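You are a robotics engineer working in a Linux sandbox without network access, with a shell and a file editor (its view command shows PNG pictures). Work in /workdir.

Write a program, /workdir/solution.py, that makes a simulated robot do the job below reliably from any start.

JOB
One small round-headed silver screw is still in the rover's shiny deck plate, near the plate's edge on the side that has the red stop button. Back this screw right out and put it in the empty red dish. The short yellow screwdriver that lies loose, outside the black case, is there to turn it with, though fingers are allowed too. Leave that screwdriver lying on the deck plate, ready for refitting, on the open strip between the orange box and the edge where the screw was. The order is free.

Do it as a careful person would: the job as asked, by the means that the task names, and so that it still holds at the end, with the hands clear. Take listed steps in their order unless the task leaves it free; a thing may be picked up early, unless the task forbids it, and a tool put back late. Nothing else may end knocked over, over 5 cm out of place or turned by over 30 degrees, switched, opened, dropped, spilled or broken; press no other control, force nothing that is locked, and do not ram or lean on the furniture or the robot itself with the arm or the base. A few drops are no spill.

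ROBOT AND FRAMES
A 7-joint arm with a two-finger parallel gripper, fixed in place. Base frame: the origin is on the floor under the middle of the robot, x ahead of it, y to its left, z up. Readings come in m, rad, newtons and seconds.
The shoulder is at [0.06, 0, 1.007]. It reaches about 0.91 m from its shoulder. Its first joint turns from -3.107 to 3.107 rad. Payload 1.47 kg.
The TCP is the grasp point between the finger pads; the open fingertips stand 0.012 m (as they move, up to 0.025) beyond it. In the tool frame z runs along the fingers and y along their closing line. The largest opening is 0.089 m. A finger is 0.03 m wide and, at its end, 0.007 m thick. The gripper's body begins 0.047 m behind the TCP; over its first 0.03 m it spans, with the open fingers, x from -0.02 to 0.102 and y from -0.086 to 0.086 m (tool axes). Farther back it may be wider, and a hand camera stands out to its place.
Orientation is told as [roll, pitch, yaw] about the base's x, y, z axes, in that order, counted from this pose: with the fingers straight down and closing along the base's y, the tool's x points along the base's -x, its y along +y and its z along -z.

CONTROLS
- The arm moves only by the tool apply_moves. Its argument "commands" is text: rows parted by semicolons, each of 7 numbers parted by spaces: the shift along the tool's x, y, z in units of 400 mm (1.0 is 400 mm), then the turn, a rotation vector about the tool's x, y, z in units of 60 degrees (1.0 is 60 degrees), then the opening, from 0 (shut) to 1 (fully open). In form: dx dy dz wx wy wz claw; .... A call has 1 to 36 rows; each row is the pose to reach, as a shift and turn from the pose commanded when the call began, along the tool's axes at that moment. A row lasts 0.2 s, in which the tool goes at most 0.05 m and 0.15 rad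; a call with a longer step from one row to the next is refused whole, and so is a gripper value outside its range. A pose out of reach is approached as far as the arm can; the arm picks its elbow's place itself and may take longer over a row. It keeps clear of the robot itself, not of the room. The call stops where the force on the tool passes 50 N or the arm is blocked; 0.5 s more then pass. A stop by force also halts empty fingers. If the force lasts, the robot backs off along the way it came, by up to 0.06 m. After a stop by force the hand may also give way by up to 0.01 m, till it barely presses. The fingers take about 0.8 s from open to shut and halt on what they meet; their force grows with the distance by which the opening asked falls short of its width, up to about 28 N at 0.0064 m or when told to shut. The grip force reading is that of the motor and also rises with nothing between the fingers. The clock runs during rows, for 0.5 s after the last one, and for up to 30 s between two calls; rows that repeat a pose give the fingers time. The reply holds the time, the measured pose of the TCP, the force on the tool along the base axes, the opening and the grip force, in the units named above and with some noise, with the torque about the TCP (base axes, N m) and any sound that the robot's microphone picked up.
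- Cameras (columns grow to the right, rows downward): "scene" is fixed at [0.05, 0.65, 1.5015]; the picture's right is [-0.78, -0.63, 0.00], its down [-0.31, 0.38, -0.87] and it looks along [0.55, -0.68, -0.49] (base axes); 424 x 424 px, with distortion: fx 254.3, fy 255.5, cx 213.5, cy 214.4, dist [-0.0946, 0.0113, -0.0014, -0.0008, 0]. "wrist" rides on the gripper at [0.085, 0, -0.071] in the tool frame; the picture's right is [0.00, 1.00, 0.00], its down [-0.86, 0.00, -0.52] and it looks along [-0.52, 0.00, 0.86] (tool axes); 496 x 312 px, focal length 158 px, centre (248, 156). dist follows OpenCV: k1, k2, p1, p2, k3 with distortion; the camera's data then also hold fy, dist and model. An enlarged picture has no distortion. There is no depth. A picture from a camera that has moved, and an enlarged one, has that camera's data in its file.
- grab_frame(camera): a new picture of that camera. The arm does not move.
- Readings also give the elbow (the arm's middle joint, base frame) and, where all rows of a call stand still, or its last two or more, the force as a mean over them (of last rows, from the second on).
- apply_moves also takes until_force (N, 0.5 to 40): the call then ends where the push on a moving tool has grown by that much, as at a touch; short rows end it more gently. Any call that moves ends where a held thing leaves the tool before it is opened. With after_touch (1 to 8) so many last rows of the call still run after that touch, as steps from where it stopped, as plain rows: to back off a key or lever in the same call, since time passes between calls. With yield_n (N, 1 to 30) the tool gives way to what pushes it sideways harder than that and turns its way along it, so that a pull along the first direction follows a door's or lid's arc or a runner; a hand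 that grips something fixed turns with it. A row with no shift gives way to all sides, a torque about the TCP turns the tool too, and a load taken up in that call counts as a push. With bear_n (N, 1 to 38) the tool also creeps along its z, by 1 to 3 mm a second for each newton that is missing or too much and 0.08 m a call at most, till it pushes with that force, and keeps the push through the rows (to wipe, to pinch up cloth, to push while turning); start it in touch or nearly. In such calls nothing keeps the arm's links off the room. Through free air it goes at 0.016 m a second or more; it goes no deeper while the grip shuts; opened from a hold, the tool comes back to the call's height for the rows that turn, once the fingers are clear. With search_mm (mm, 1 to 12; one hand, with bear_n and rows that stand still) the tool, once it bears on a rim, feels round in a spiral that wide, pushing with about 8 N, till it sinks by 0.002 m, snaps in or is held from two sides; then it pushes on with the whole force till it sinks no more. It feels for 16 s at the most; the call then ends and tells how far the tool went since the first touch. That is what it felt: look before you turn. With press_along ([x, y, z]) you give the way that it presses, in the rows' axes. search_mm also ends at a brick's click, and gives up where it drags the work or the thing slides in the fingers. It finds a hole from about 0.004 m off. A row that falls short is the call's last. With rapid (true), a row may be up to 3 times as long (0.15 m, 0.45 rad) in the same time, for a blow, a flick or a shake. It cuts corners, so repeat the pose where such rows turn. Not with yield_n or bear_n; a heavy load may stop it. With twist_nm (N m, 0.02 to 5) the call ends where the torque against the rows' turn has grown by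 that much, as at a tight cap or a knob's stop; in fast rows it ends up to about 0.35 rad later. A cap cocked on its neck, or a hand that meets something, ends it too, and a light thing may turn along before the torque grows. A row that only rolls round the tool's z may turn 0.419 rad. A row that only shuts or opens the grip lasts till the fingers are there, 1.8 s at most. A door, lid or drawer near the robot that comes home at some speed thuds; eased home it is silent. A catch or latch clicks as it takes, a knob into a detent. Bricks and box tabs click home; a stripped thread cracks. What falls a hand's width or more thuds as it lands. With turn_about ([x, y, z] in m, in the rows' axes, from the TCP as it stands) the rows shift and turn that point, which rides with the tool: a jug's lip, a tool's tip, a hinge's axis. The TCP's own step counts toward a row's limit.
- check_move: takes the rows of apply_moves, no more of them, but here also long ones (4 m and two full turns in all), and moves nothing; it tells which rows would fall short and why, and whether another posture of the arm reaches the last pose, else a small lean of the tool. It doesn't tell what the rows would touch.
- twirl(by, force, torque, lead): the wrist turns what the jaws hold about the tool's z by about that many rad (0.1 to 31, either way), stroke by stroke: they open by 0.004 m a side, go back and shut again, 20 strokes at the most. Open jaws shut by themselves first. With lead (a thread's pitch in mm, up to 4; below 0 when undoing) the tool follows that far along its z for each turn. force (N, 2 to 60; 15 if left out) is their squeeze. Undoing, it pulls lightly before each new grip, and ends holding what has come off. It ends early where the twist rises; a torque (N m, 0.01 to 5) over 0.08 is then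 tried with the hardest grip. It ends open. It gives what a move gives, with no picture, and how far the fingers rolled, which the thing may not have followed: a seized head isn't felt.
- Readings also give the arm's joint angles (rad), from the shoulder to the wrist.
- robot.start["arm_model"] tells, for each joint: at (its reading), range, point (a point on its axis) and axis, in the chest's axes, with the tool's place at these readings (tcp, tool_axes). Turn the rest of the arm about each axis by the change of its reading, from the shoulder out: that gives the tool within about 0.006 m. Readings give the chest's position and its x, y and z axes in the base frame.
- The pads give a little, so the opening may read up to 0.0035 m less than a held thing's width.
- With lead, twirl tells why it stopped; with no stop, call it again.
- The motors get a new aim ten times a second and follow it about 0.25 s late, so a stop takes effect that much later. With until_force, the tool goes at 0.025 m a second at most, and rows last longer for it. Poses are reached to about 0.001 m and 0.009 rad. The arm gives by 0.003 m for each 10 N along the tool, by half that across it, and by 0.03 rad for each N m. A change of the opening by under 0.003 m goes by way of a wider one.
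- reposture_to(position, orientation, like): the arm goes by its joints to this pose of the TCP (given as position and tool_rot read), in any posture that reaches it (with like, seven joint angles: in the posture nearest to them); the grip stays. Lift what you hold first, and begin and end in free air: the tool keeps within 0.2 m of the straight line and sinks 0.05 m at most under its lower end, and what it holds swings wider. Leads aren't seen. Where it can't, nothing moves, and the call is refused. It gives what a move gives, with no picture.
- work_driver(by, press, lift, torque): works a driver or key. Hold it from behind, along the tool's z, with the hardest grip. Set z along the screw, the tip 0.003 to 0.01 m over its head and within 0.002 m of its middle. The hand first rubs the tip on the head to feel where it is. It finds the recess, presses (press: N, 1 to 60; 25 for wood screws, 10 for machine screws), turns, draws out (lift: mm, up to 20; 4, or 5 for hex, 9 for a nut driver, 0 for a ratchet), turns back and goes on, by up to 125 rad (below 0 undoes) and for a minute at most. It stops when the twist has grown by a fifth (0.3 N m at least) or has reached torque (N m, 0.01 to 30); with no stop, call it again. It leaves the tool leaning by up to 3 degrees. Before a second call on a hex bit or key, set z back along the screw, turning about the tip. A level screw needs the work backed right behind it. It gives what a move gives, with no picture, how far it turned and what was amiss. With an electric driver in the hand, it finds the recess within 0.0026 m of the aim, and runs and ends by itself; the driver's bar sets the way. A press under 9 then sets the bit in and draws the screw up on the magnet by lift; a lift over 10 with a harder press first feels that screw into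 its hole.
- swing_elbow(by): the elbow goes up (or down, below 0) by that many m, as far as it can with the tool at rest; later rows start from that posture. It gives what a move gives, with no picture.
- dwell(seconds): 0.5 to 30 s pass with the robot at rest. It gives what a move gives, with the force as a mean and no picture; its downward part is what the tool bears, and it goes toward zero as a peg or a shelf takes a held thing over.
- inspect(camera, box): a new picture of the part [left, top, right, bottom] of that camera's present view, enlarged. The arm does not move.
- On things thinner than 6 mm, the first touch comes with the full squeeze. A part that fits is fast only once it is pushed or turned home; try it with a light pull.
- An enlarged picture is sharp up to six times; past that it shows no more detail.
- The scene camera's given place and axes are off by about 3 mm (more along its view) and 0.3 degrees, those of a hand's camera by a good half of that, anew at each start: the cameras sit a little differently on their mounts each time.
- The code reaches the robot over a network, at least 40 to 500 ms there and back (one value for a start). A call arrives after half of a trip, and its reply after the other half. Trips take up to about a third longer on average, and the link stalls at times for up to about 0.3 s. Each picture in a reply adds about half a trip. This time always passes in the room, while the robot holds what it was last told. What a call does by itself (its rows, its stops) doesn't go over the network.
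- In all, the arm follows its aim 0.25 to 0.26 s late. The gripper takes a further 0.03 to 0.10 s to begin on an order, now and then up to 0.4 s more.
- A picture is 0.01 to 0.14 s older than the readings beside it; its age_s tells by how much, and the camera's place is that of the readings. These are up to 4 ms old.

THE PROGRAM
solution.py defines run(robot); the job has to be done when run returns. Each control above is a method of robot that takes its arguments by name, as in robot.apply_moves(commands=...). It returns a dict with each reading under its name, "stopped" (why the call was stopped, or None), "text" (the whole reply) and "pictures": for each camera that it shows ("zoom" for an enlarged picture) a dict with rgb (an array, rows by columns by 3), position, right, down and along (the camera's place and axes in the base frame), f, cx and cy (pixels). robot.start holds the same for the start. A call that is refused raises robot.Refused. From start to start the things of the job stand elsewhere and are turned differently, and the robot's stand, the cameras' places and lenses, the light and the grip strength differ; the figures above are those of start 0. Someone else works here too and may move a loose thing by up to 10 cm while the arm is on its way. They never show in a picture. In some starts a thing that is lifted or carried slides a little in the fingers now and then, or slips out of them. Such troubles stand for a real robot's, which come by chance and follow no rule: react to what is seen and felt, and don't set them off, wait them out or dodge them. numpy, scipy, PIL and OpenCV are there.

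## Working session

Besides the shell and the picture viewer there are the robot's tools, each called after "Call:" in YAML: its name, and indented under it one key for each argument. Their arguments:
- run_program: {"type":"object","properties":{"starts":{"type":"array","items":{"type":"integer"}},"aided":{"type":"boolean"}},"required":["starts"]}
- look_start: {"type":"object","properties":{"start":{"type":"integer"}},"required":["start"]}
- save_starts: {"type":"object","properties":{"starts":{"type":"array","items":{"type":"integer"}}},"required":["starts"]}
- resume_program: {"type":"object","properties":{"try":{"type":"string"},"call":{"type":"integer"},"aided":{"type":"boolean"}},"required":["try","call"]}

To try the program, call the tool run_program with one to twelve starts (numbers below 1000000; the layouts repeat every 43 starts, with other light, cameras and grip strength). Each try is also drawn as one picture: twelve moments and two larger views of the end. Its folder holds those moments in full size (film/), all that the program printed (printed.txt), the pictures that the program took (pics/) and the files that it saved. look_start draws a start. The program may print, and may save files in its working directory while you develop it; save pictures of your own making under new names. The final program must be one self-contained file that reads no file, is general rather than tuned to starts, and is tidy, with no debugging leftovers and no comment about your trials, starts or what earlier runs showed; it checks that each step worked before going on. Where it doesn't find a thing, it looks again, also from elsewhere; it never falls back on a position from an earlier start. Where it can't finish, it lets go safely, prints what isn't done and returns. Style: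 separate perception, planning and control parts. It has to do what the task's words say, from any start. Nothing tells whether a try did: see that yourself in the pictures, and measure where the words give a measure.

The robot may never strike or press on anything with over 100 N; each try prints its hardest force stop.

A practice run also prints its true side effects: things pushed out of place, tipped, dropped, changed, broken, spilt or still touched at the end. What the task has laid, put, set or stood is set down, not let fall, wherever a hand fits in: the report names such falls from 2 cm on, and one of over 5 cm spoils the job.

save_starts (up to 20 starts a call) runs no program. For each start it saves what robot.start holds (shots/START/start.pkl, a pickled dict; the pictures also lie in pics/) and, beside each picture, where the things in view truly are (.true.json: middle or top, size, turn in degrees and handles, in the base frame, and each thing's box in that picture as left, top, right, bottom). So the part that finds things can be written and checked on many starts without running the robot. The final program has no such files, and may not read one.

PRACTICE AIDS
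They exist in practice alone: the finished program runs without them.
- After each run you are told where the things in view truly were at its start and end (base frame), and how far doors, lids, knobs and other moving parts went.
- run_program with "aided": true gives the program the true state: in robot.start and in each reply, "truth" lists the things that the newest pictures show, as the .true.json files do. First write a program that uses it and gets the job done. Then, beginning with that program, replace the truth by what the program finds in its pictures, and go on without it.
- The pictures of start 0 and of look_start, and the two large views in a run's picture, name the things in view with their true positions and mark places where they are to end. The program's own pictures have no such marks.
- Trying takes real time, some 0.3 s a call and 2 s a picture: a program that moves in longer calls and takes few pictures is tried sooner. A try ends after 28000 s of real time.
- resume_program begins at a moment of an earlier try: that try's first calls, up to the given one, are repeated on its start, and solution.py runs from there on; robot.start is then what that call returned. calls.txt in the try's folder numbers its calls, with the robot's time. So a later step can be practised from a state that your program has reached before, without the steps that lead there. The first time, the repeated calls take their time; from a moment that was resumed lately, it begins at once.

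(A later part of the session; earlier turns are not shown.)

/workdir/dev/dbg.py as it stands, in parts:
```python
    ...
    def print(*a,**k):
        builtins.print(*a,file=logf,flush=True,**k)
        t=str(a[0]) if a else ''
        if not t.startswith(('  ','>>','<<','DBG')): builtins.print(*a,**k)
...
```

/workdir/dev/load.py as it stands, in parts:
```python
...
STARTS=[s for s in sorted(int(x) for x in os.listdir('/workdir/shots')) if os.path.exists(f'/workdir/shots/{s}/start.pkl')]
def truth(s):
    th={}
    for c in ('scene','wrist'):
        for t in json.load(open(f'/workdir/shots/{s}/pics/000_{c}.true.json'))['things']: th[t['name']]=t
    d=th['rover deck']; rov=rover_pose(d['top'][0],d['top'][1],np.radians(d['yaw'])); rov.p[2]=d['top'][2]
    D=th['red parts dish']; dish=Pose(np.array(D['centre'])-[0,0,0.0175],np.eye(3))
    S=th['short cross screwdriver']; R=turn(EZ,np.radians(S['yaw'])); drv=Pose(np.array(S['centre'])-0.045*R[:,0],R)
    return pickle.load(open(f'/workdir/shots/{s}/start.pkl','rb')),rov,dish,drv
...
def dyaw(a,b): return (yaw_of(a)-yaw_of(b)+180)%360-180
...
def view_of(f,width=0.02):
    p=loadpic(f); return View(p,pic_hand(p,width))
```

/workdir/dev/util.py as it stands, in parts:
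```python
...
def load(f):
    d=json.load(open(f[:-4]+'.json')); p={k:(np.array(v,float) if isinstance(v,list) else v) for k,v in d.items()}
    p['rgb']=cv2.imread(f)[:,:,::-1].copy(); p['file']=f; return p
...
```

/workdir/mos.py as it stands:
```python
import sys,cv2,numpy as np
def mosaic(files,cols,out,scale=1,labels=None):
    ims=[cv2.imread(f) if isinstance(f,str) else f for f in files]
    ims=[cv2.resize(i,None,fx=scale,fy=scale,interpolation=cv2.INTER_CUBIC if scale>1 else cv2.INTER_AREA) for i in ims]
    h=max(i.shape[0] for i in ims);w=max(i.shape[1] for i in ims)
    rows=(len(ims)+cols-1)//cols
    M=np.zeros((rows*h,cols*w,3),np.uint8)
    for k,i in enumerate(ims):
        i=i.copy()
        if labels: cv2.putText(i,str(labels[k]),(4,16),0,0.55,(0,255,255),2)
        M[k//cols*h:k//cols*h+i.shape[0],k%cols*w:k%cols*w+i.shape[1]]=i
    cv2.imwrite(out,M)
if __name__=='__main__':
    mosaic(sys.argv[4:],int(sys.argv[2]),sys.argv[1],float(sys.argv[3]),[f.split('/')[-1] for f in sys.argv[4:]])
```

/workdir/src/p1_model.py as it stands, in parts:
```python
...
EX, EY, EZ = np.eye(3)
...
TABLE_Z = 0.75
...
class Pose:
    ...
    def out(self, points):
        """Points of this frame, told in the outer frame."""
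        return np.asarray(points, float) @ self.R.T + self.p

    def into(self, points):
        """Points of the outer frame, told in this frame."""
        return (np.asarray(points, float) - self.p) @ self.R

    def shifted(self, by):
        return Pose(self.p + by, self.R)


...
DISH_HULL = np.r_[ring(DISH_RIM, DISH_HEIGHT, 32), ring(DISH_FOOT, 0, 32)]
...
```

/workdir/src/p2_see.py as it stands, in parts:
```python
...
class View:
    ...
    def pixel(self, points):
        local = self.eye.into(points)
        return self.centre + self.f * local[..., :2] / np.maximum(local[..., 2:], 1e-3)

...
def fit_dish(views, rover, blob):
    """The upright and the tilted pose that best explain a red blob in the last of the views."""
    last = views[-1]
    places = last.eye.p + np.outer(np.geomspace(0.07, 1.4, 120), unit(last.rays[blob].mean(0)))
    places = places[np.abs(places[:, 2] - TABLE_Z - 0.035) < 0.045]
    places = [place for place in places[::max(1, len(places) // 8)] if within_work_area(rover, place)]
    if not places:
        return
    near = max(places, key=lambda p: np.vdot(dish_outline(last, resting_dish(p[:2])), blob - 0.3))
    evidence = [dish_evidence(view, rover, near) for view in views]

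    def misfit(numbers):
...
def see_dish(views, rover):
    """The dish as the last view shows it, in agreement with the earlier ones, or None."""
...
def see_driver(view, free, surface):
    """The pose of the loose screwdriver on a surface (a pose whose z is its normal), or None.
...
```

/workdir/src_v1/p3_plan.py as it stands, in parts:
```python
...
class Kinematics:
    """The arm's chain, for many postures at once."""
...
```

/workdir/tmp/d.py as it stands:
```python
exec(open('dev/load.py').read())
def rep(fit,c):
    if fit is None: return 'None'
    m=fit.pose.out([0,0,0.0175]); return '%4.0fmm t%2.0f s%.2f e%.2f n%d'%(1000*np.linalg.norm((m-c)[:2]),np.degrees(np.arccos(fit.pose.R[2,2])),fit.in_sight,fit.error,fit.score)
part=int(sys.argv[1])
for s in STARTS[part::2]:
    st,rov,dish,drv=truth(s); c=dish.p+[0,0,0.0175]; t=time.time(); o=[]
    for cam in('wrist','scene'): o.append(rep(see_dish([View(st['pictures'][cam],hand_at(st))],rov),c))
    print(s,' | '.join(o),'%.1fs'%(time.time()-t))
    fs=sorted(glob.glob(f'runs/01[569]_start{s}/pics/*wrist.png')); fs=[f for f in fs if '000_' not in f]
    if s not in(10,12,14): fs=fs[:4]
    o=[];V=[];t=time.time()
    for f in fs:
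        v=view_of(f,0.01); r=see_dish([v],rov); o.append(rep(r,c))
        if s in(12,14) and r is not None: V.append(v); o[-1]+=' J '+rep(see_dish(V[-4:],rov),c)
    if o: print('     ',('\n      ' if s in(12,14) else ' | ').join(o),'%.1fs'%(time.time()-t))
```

```bash
cd /workdir && sed -i 's/unit(last.rays\[blob\].mean(0)))/unit(last.rays[blob > 0].mean(0)))/' src/p2_see.py && export OMP_NUM_THREADS=1 && (timeout 500 python3 tmp/d.py 0 > tmp/a.txt 2>&1 & timeout 500 python3 tmp/d.py 1 > tmp/b.txt 2>&1; wait); cat tmp/a.txt tmp/b.txt
```

```text
0    4mm t 0 s0.80 e0.05 n425 |   10mm t 0 s0.80 e0.05 n392 1.0s
         2mm t 0 s0.91 e0.02 n5543 |    9mm t 0 s0.91 e0.02 n2838 |    7mm t 0 s0.93 e0.06 n5631 |    6mm t 0 s0.91 e0.02 n8246 3.4s
2    5mm t 0 s0.20 e0.00 n148 | None 0.6s
4    6mm t 0 s0.77 e0.03 n563 |    7mm t 0 s0.83 e0.05 n490 0.6s
         4mm t 0 s0.32 e0.02 n1270 |    6mm t 0 s0.67 e0.02 n2368 |    4mm t 0 s0.45 e0.05 n5747 |    5mm t 0 s0.68 e0.02 n4372 2.7s
6    1mm t 0 s0.89 e0.05 n826 | None 0.6s
         3mm t 0 s0.94 e0.04 n2881 |    7mm t 0 s0.88 e0.06 n4174 |    6mm t 0 s0.90 e0.02 n6177 |    6mm t 0 s0.89 e0.07 n8366 2.2s
8    8mm t 0 s0.66 e0.07 n379 |    4mm t 0 s0.49 e0.02 n353 0.6s
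         1mm t 0 s0.99 e0.01 n9511 |    2mm t 0 s0.87 e0.03 n8116 |    1mm t 0 s0.89 e0.03 n11090 |    1mm t 0 s0.86 e0.06 n7399 2.1s
10    8mm t 0 s0.18 e0.03 n258 | None 1.0s
       419mm t 0 s0.21 e0.26 n110 | None |    5mm t 0 s0.55 e0.08 n1055 |    2mm t 0 s0.77 e0.10 n2410 |   11mm t 0 s0.73 e0.02 n2218 |   75mm t 0 s0.90 e0.04 n2428 |   15mm t 0 s0.75 e0.06 n1590 | None |  119mm t 2 s0.87 e0.17 n3821 7.3s
12 None | None 0.8s
      None
        12mm t51 s0.45 e0.06 n2514 J   12mm t51 s0.45 e0.06 n2514
         5mm t26 s0.56 e0.02 n1321 J   10mm t21 s0.45 e0.09 n3562
        26mm t 0 s0.37 e0.18 n1775 J    3mm t25 s0.36 e0.03 n5627
        18mm t 0 s0.22 e0.02 n988 J None
        57mm t 0 s0.66 e0.17 n1226 J None 8.9s
15    8mm t 0 s0.32 e0.03 n228 |    5mm t 0 s0.89 e0.04 n633 0.8s
         4mm t 0 s0.95 e0.03 n4381 |    2mm t 0 s0.79 e0.04 n5911 |    1mm t 0 s0.84 e0.07 n9085 |    4mm t 0 s0.96 e0.02 n12468 2.0s
17    4mm t 0 s0.88 e0.01 n845 |   16mm t 0 s0.89 e0.06 n541 0.9s
         1mm t 0 s0.89 e0.07 n1862 |    2mm t 0 s0.97 e0.05 n5251 |    3mm t 0 s0.87 e0.08 n9602 |    3mm t 0 s0.98 e0.07 n13945 2.7s
19    1mm t 0 s0.80 e0.01 n846 | None 0.5s
1    4mm t 0 s0.89 e0.05 n778 |    8mm t 0 s0.29 e0.02 n149 1.1s
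3 None | None 0.9s
         8mm t 0 s0.84 e0.07 n1951 |    9mm t 0 s0.77 e0.02 n1306 |    4mm t 0 s0.91 e0.12 n3383 1.8s
5    4mm t 0 s0.86 e0.06 n452 |   14mm t 0 s0.90 e0.02 n707 0.9s
         5mm t 0 s0.98 e0.01 n4986 |    4mm t 0 s0.81 e0.05 n7804 |    4mm t 0 s0.86 e0.04 n10021 |    3mm t 0 s0.88 e0.02 n5727 1.9s
7    6mm t 0 s0.95 e0.02 n1140 |   17mm t 0 s0.86 e0.07 n383 0.6s
         5mm t 0 s0.98 e0.01 n3716 |    6mm t 0 s0.83 e0.03 n4287 |    5mm t 0 s0.73 e0.01 n9994 |    5mm t 0 s0.91 e0.01 n6786 2.3s
9    7mm t 0 s0.85 e0.02 n829 |    4mm t 0 s0.94 e0.02 n933 1.2s
         5mm t 0 s0.66 e0.01 n2943 |    3mm t 0 s0.96 e0.02 n10981 |    4mm t 0 s0.64 e0.02 n9320 |    3mm t 0 s0.97 e0.01 n11023 2.7s
11 None | None 0.7s
14 None |   42mm t 0 s0.55 e0.12 n273 0.8s
         7mm t68 s0.54 e0.02 n1167 J    7mm t68 s0.54 e0.02 n1167
        12mm t71 s0.69 e0.05 n1753 J    6mm t72 s0.67 e0.05 n2762
         3mm t82 s0.88 e0.05 n4656 J    2mm t73 s0.94 e0.06 n7779
        22mm t 0 s0.21 e0.19 n394 J    1mm t73 s0.20 e0.09 n7692
      None
         2mm t84 s0.92 e0.03 n6721 J    2mm t74 s0.96 e0.05 n13537 9.9s
16    5mm t 0 s0.90 e0.02 n1071 | None 0.6s
         2mm t 0 s0.96 e0.01 n3129 |    2mm t 0 s0.92 e0.01 n3693 |    1mm t 0 s0.70 e0.02 n8803 |    1mm t 0 s0.76 e0.03 n10195 2.1s
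18    3mm t 0 s0.89 e0.04 n869 |    3mm t 0 s0.57 e0.07 n324 0.9s
         2mm t 0 s0.97 e0.01 n6096 |    3mm t 0 s0.88 e0.02 n11369 |    1mm t 0 s0.63 e0.04 n3398 |    1mm t 0 s0.95 e0.01 n12434 2.1s
```

```bash
cd /workdir && cat > tmp/d2.py <<'E'
exec(open('dev/load.py').read())
s=10
st,rov,dish,drv=truth(s); ims=[]
fs=sorted(glob.glob(f'runs/01[569]_start{s}/pics/*wrist.png')); fs=[f for f in fs if '000_' not in f]
for f in fs:
    v=view_of(f,0.01); r=see_dish([v],rov); im=(v.rgb[:,:,::-1]*255).astype(np.uint8).copy()
    for P,c in ((dish,(0,255,0)),(r.pose if r else None,(255,255,0))):
        if P is not None:
            cv2.polylines(im,[cv2.convexHull(np.round(v.pixel(P.out(DISH_HULL))).astype(np.int32))],True,c,1)
    print(f,rov.into(v.eye.p))
    ims.append(im)
while len(ims)%3: ims.append(ims[0]*0)
cv2.imwrite('tmp/m.png',np.concatenate([np.concatenate(ims[i:i+3],1) for i in range(0,len(ims),3)],0))
E
timeout 200 python3 tmp/d2.py; grep TRUE runs/016_start10/log.txt | head
```

```text
runs/016_start10/pics/006_wrist.png [-0.417  -0.103   0.0989]
runs/016_start10/pics/009_wrist.png [-0.4969 -0.021   0.0022]
runs/016_start10/pics/011_wrist.png [-0.5166 -0.0752 -0.11  ]
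runs/016_start10/pics/015_wrist.png [-0.4825  0.003  -0.2237]
runs/016_start10/pics/027_wrist.png [-0.0335 -0.2504 -0.1168]
runs/016_start10/pics/032_wrist.png [-0.1041 -0.252  -0.2714]
runs/016_start10/pics/038_wrist.png [ 0.0082 -0.2077 -0.2618]
runs/016_start10/pics/042_wrist.png [-0.0839 -0.2073 -0.2681]
runs/016_start10/pics/044_wrist.png [-0.0418 -0.2223 -0.2701]
      TRUE deck screw [-0.073 -0.05   0.002] yaw 0 tilt 5 | red parts  [-0.227 -0.072 -0.315] yaw -119 tilt 0 | short cros [-0.062 -0.328 -0.3  ] yaw 0 tilt 0 | rover deck [0. 0. 0.] yaw 0 tilt None
      TRUE computer m [-0.113  0.078 -0.311] yaw -16 tilt 0
```

View /workdir/tmp/m.png

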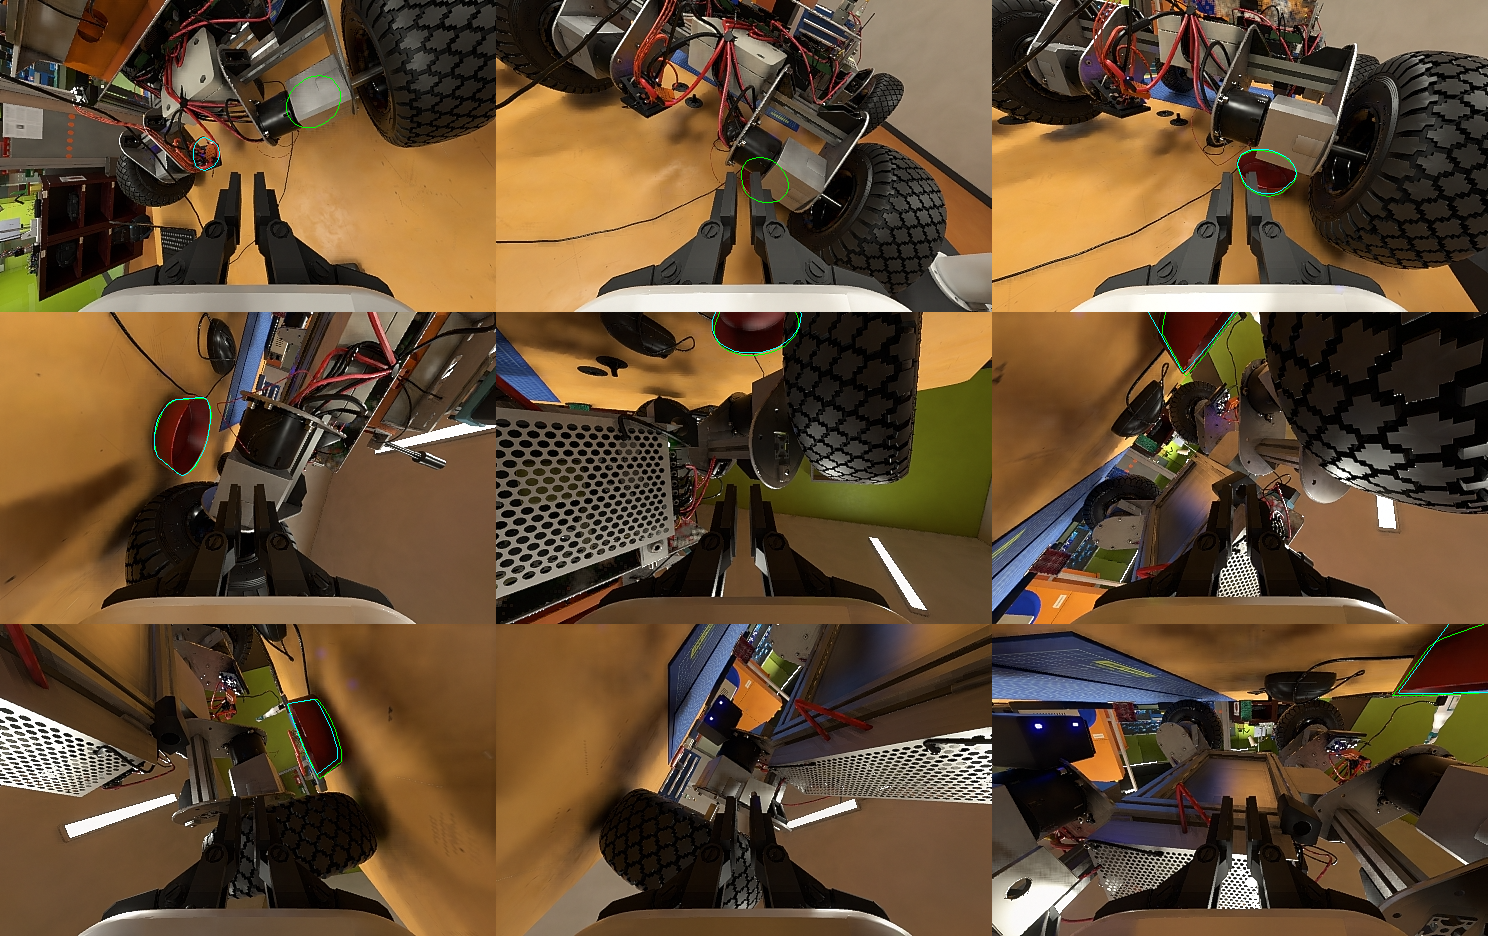

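```bash
cd /workdir && for s in 4 5 9; do ls runs/015_start$s/pics | grep png | tr '\n' ' '; echo; done; cat > tmp/d3.py <<'E'
exec(open('dev/load.py').read())
rows=[]
for s in (4,5,9,16):
    fs=sorted(glob.glob(f'runs/015_start{s}/pics/*wrist.png'))[-3:]+sorted(glob.glob(f'runs/015_start{s}/pics/*zoom.png'))[-1:]
    rows.append(np.concatenate([cv2.resize(cv2.imread(f),(496,312)) for f in fs],1))
cv2.imwrite('tmp/m.png',np.concatenate(rows,0))
E
timeout 100 python3 tmp/d3.py
```

```text
000_scene.png 000_wrist.png 004_zoom.png 006_zoom.png 008_zoom.png 013_zoom.png 016_zoom.png 066_wrist.png 069_wrist.png 071_wrist.png 076_zoom.png 079_wrist.png 081_wrist.png 083_wrist.png 086_wrist.png 088_wrist.png 104_wrist.png 111_wrist.png 114_zoom.png 
000_scene.png 000_wrist.png 004_zoom.png 006_zoom.png 008_zoom.png 012_zoom.png 015_zoom.png 064_wrist.png 066_wrist.png 068_wrist.png 073_zoom.png 076_wrist.png 078_wrist.png 091_wrist.png 098_wrist.png 100_zoom.png 
000_scene.png 000_wrist.png 004_zoom.png 006_zoom.png 009_zoom.png 017_zoom.png 020_zoom.png 069_wrist.png 071_wrist.png 073_wrist.png 078_zoom.png 081_wrist.png 083_wrist.png 085_wrist.png 099_wrist.png 106_wrist.png 109_zoom.png 
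```

View /workdir/tmp/m.png

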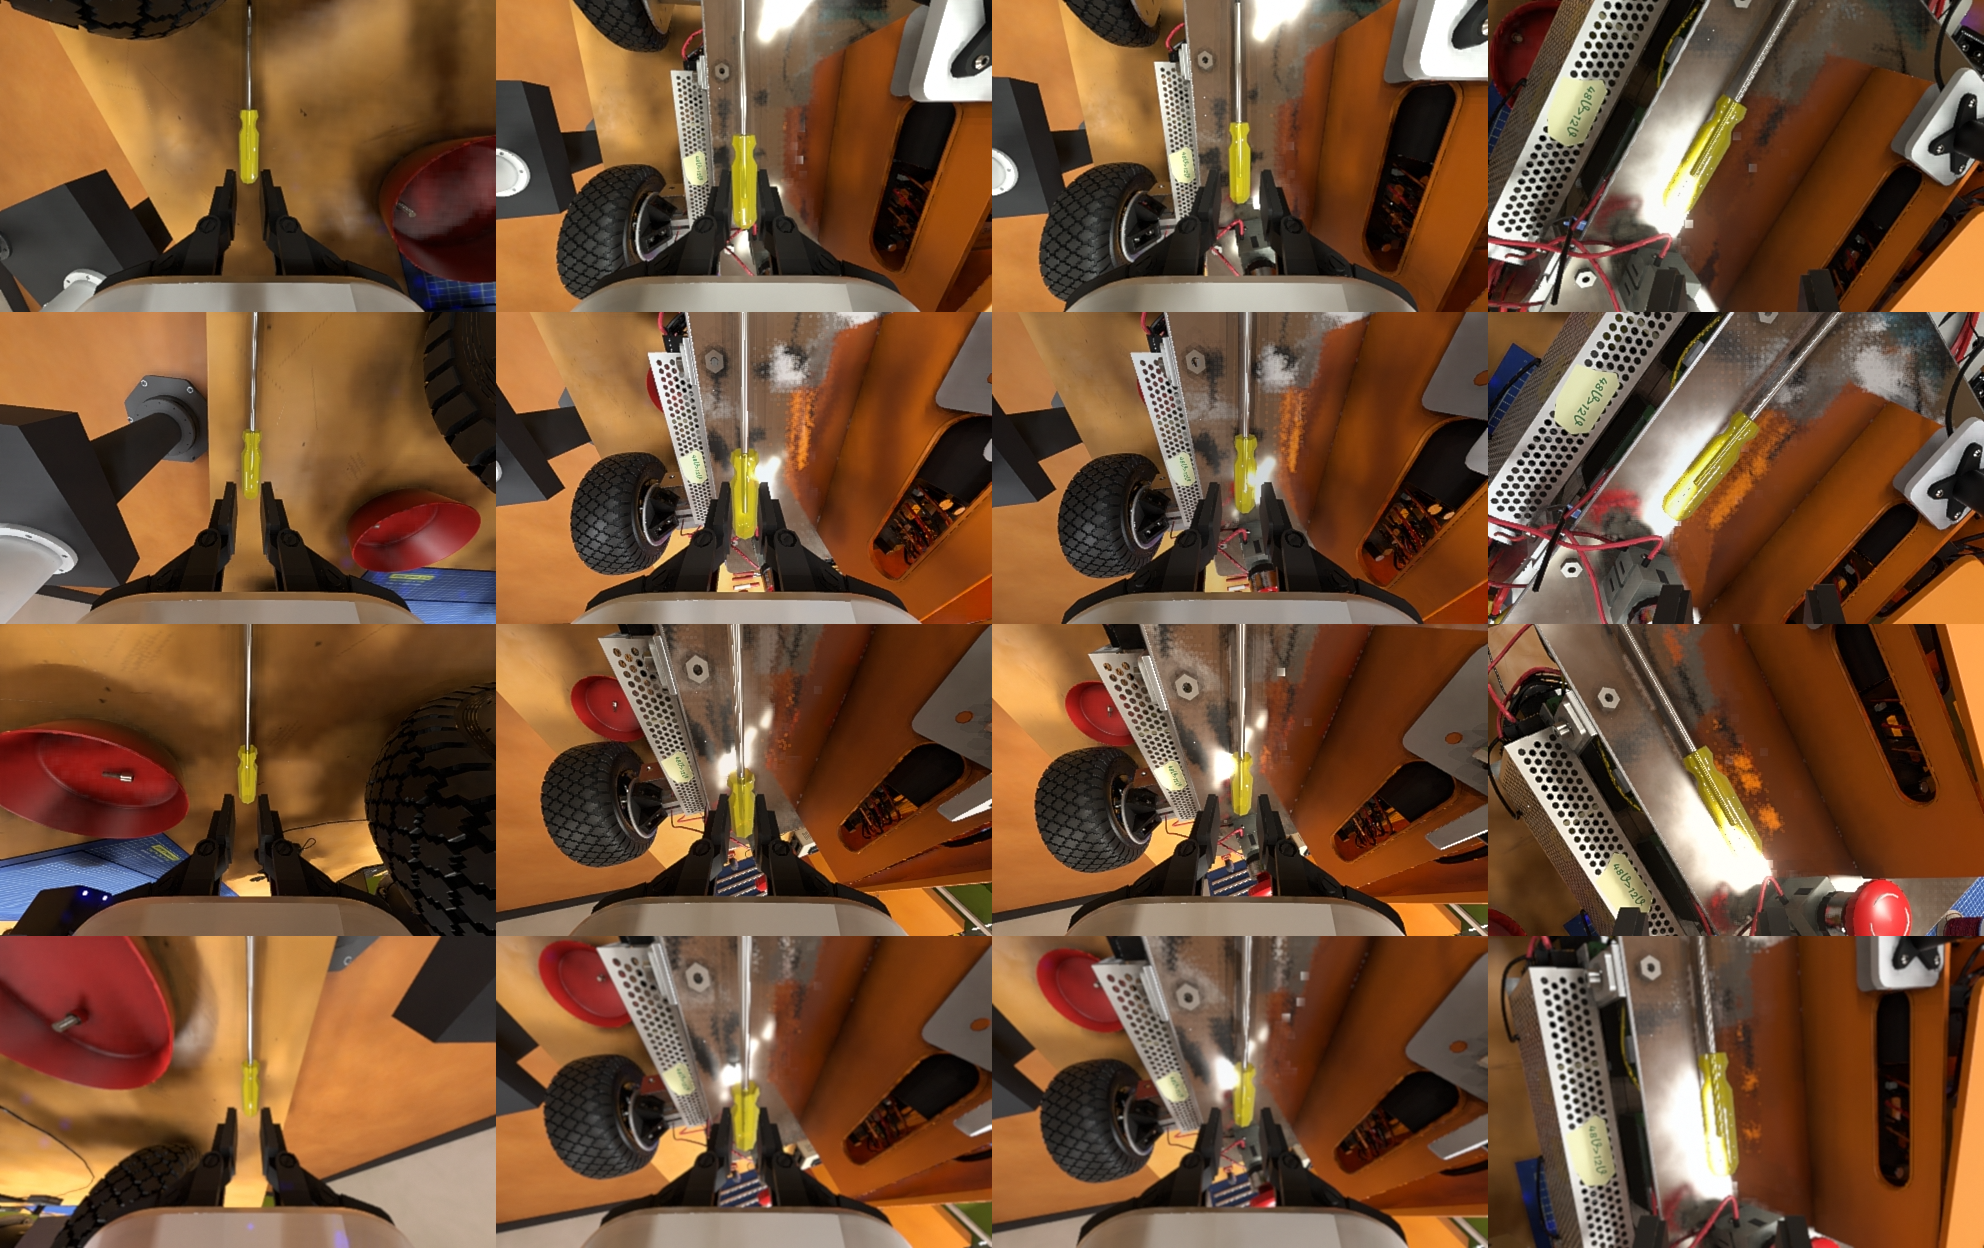

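```bash
cd /workdir && cat > tmp/d4.py <<'E'
exec(open('dev/load.py').read())
for s in (4,5,6,7,9,15,16,17,18):
    st,rov,dish,drv=truth(s)
    fs=sorted(glob.glob(f'runs/015_start{s}/pics/*wrist.png'))[-3:]+sorted(glob.glob(f'runs/015_start{s}/pics/*zoom.png'))[-1:]
    o=[]
    for k,f in enumerate(fs):
        v=view_of(f); surf=[Pose(TABLE_Z*EZ,np.eye(3)),rov.shifted(0.03*rov.R[:,2]),rov,rov][k]
        d=see_driver(v,np.ones(v.shape,bool),surf)
        o.append('None' if d is None else '%s %.0f'%((rov.into(d.p)-(rov.into(drv.p) if k==0 else 0)).round(3),dyaw(d,rov)-(dyaw(drv,rov) if k==0 else 0)))
    print(s,' | '.join(o))
E
timeout 100 python3 tmp/d4.py; tail -12 runs/015_start4/printed.txt | cut -c1-250
```

```text
4 [-0.001  0.001 -0.   ] -0 | [ 0.012 -0.037  0.04 ] 180 | [ 0.012 -0.026  0.01 ] 180 | [ 0.008 -0.028  0.01 ] -180
5 [-0.001  0.    -0.   ] -0 | [ 0.01  -0.038  0.04 ] 179 | [ 0.01  -0.022  0.01 ] 179 | [ 0.008 -0.024  0.01 ] 179
6 [ 0.    -0.001  0.   ] -1 | [ 0.014 -0.036  0.04 ] 180 | [ 0.014 -0.02   0.01 ] -179 | [ 0.01  -0.017  0.01 ] -179
7 [ 0.091 -0.029  0.008] -1 | [ 0.011 -0.035  0.04 ] 179 | [ 0.009 -0.023  0.01 ] -180 | [ 0.009 -0.026  0.01 ] 180
9 [ 0.001 -0.002  0.   ] -0 | [ 0.013 -0.039  0.04 ] -179 | [ 0.011 -0.024  0.01 ] -179 | [ 0.008 -0.023  0.01 ] -179
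15 [0.031 0.042 0.   ] 11 | [ 0.011 -0.038  0.04 ] 178 | [ 0.011 -0.024  0.01 ] 178 | [ 0.01  -0.027  0.01 ] 178
16 [ 0.001 -0.     0.   ] -0 | [ 0.016 -0.034  0.04 ] 180 | [ 0.014 -0.019  0.01 ] -180 | [ 0.012 -0.019  0.01 ] -179
17 [0.001 0.    0.   ] -0 | [ 0.013 -0.035  0.04 ] 180 | [ 0.011 -0.025  0.01 ] -180 | None
18 [-0.  0. -0.] 1 | [ 0.012 -0.037  0.04 ] 179 | [ 0.01  -0.027  0.01 ] 180 | [ 0.009 -0.028  0.01 ] 180
      TRUE short cros [-0.034 -0.026  0.021] yaw -180 tilt 25
  #84 apply t=163.6 [ 0.0199 -0.0285  0.0309] q [ 0.52  0.26 -0.65  1.47  0.52  1.36 -1.77] F [0.2, -0.4, 1.5] w 0.0191  stopped in row 16: the force on the tool changed by as much as was ask 
      TRUE short cros [-0.033 -0.026  0.009] yaw -180 tilt 25
DBG laid stopped in row 16: the force on the tool changed by as much as was asked; the commanded pose now lies on the row's line, as far along as the tool got [ 0.0002 -0.0008 -0.0007] [-0.2576  0.1167 -0.9592]
  #85 apply t=164.5 [ 0.0197 -0.0283  0.0314] q [ 0.52  0.26 -0.65  1.46  0.51  1.36 -1.77] F [-0.3, -0.4, -0.4] w 0.0191   
  #86 apply t=166.0 [ 0.0196 -0.0282  0.0316] q [ 0.52  0.26 -0.65  1.46  0.51  1.36 -1.77] F [-0.3, -0.1, 0.0] w 0.0299   
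  #87 apply t=167.8 [ 0.0265 -0.0308  0.0561] q [ 0.49  0.26 -0.65  1.4   0.51  1.43 -1.76] F [0.0, -0.2, -0.4] w 0.0299   
  #88 grab_fr
>> withdraw
>> look_from [-0.02, -0.16, 0.24] [-0.02, -0.01, 0.0]
  #89 repos t=171.9 [ 0.0315 -0.0844  0.1786] q [ 0.57 -0.16 -0.56  1.58  0.25  1.26 -2.21] F [-0.9, 0.7, -0.3] w 0.0299 dq 0.03  
  #90 inspect
```

```bash
cd /workdir && cat > tmp/p.py <<'E'
exec(open('dev/load.py').read())
for s in STARTS:
    st,rov,dish,drv=truth(s); kin=Kinematics(st)
    print(s,'shoulder',rov.into(kin.points[0]).round(2),'dish',rov.into(dish.p).round(3),'drv',rov.into(drv.p).round(3),'%.0f'%dyaw(drv,rov))
E
timeout 100 python3 tmp/p.py
```

```text
0 shoulder [ 0.03 -0.66 -0.03] dish [ 0.087 -0.08  -0.307] drv [-0.078 -0.222 -0.306] 17
1 shoulder [ 0.03 -0.61 -0.03] dish [-0.037 -0.141 -0.316] drv [-0.121 -0.354 -0.303] 28
2 shoulder [ 0.03 -0.56 -0.04] dish [-0.164  0.    -0.328] drv [-0.086 -0.35  -0.301] 22
3 shoulder [-0.31 -0.62 -0.06] dish [-0.141 -0.029 -0.325] drv [-0.105 -0.327 -0.303] -0
4 shoulder [ 0.08 -0.61 -0.03] dish [ 0.039 -0.063 -0.312] drv [-0.071 -0.222 -0.305] 158
5 shoulder [ 0.08 -0.66 -0.03] dish [-0.035 -0.142 -0.316] drv [-0.102 -0.333 -0.303] -174
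6 shoulder [ 0.03 -0.63 -0.03] dish [ 0.031 -0.098 -0.31 ] drv [-0.129 -0.354 -0.303] 37
7 shoulder [ 0.09 -0.58 -0.03] dish [-0.036 -0.199 -0.314] drv [-0.077 -0.331 -0.301] 7
8 shoulder [ 0.03 -0.66 -0.03] dish [-0.038 -0.148 -0.316] drv [-0.068 -0.352 -0.3  ] 137
9 shoulder [-0.17 -0.63 -0.05] dish [ 0.048 -0.213 -0.308] drv [-0.069 -0.185 -0.306] -97
10 shoulder [-0.18 -0.63 -0.05] dish [-0.226 -0.073 -0.332] drv [-0.107 -0.328 -0.303] -0
11 shoulder [ 0.03 -0.61 -0.03] dish [-0.326  0.079 -0.343] drv [-0.106 -0.245 -0.307] 99
12 shoulder [ 0.14 -0.67 -0.03] dish [ 0.154 -0.259 -0.287] drv [-0.087 -0.345 -0.31 ] -16
14 shoulder [ 0.03 -0.66 -0.03] dish [ 0.123 -0.156 -0.265] drv [-0.121 -0.198 -0.309] -62
15 shoulder [ 0.06 -0.61 -0.03] dish [ 0.039 -0.18  -0.309] drv [-0.121 -0.326 -0.303] -1
16 shoulder [ 0.02 -0.62 -0.04] dish [-0.011 -0.22  -0.312] drv [-0.105 -0.328 -0.303] -0
17 shoulder [ 0.08 -0.61 -0.03] dish [ 0.059 -0.208 -0.307] drv [-0.102 -0.265 -0.305] 100
18 shoulder [ 0.03 -0.56 -0.04] dish [-0.025 -0.17  -0.314] drv [-0.041 -0.349 -0.298] -175
19 shoulder [ 0.07 -0.62 -0.03] dish [ 0.001 -0.22  -0.311] drv [-0.105 -0.328 -0.303] -0
```

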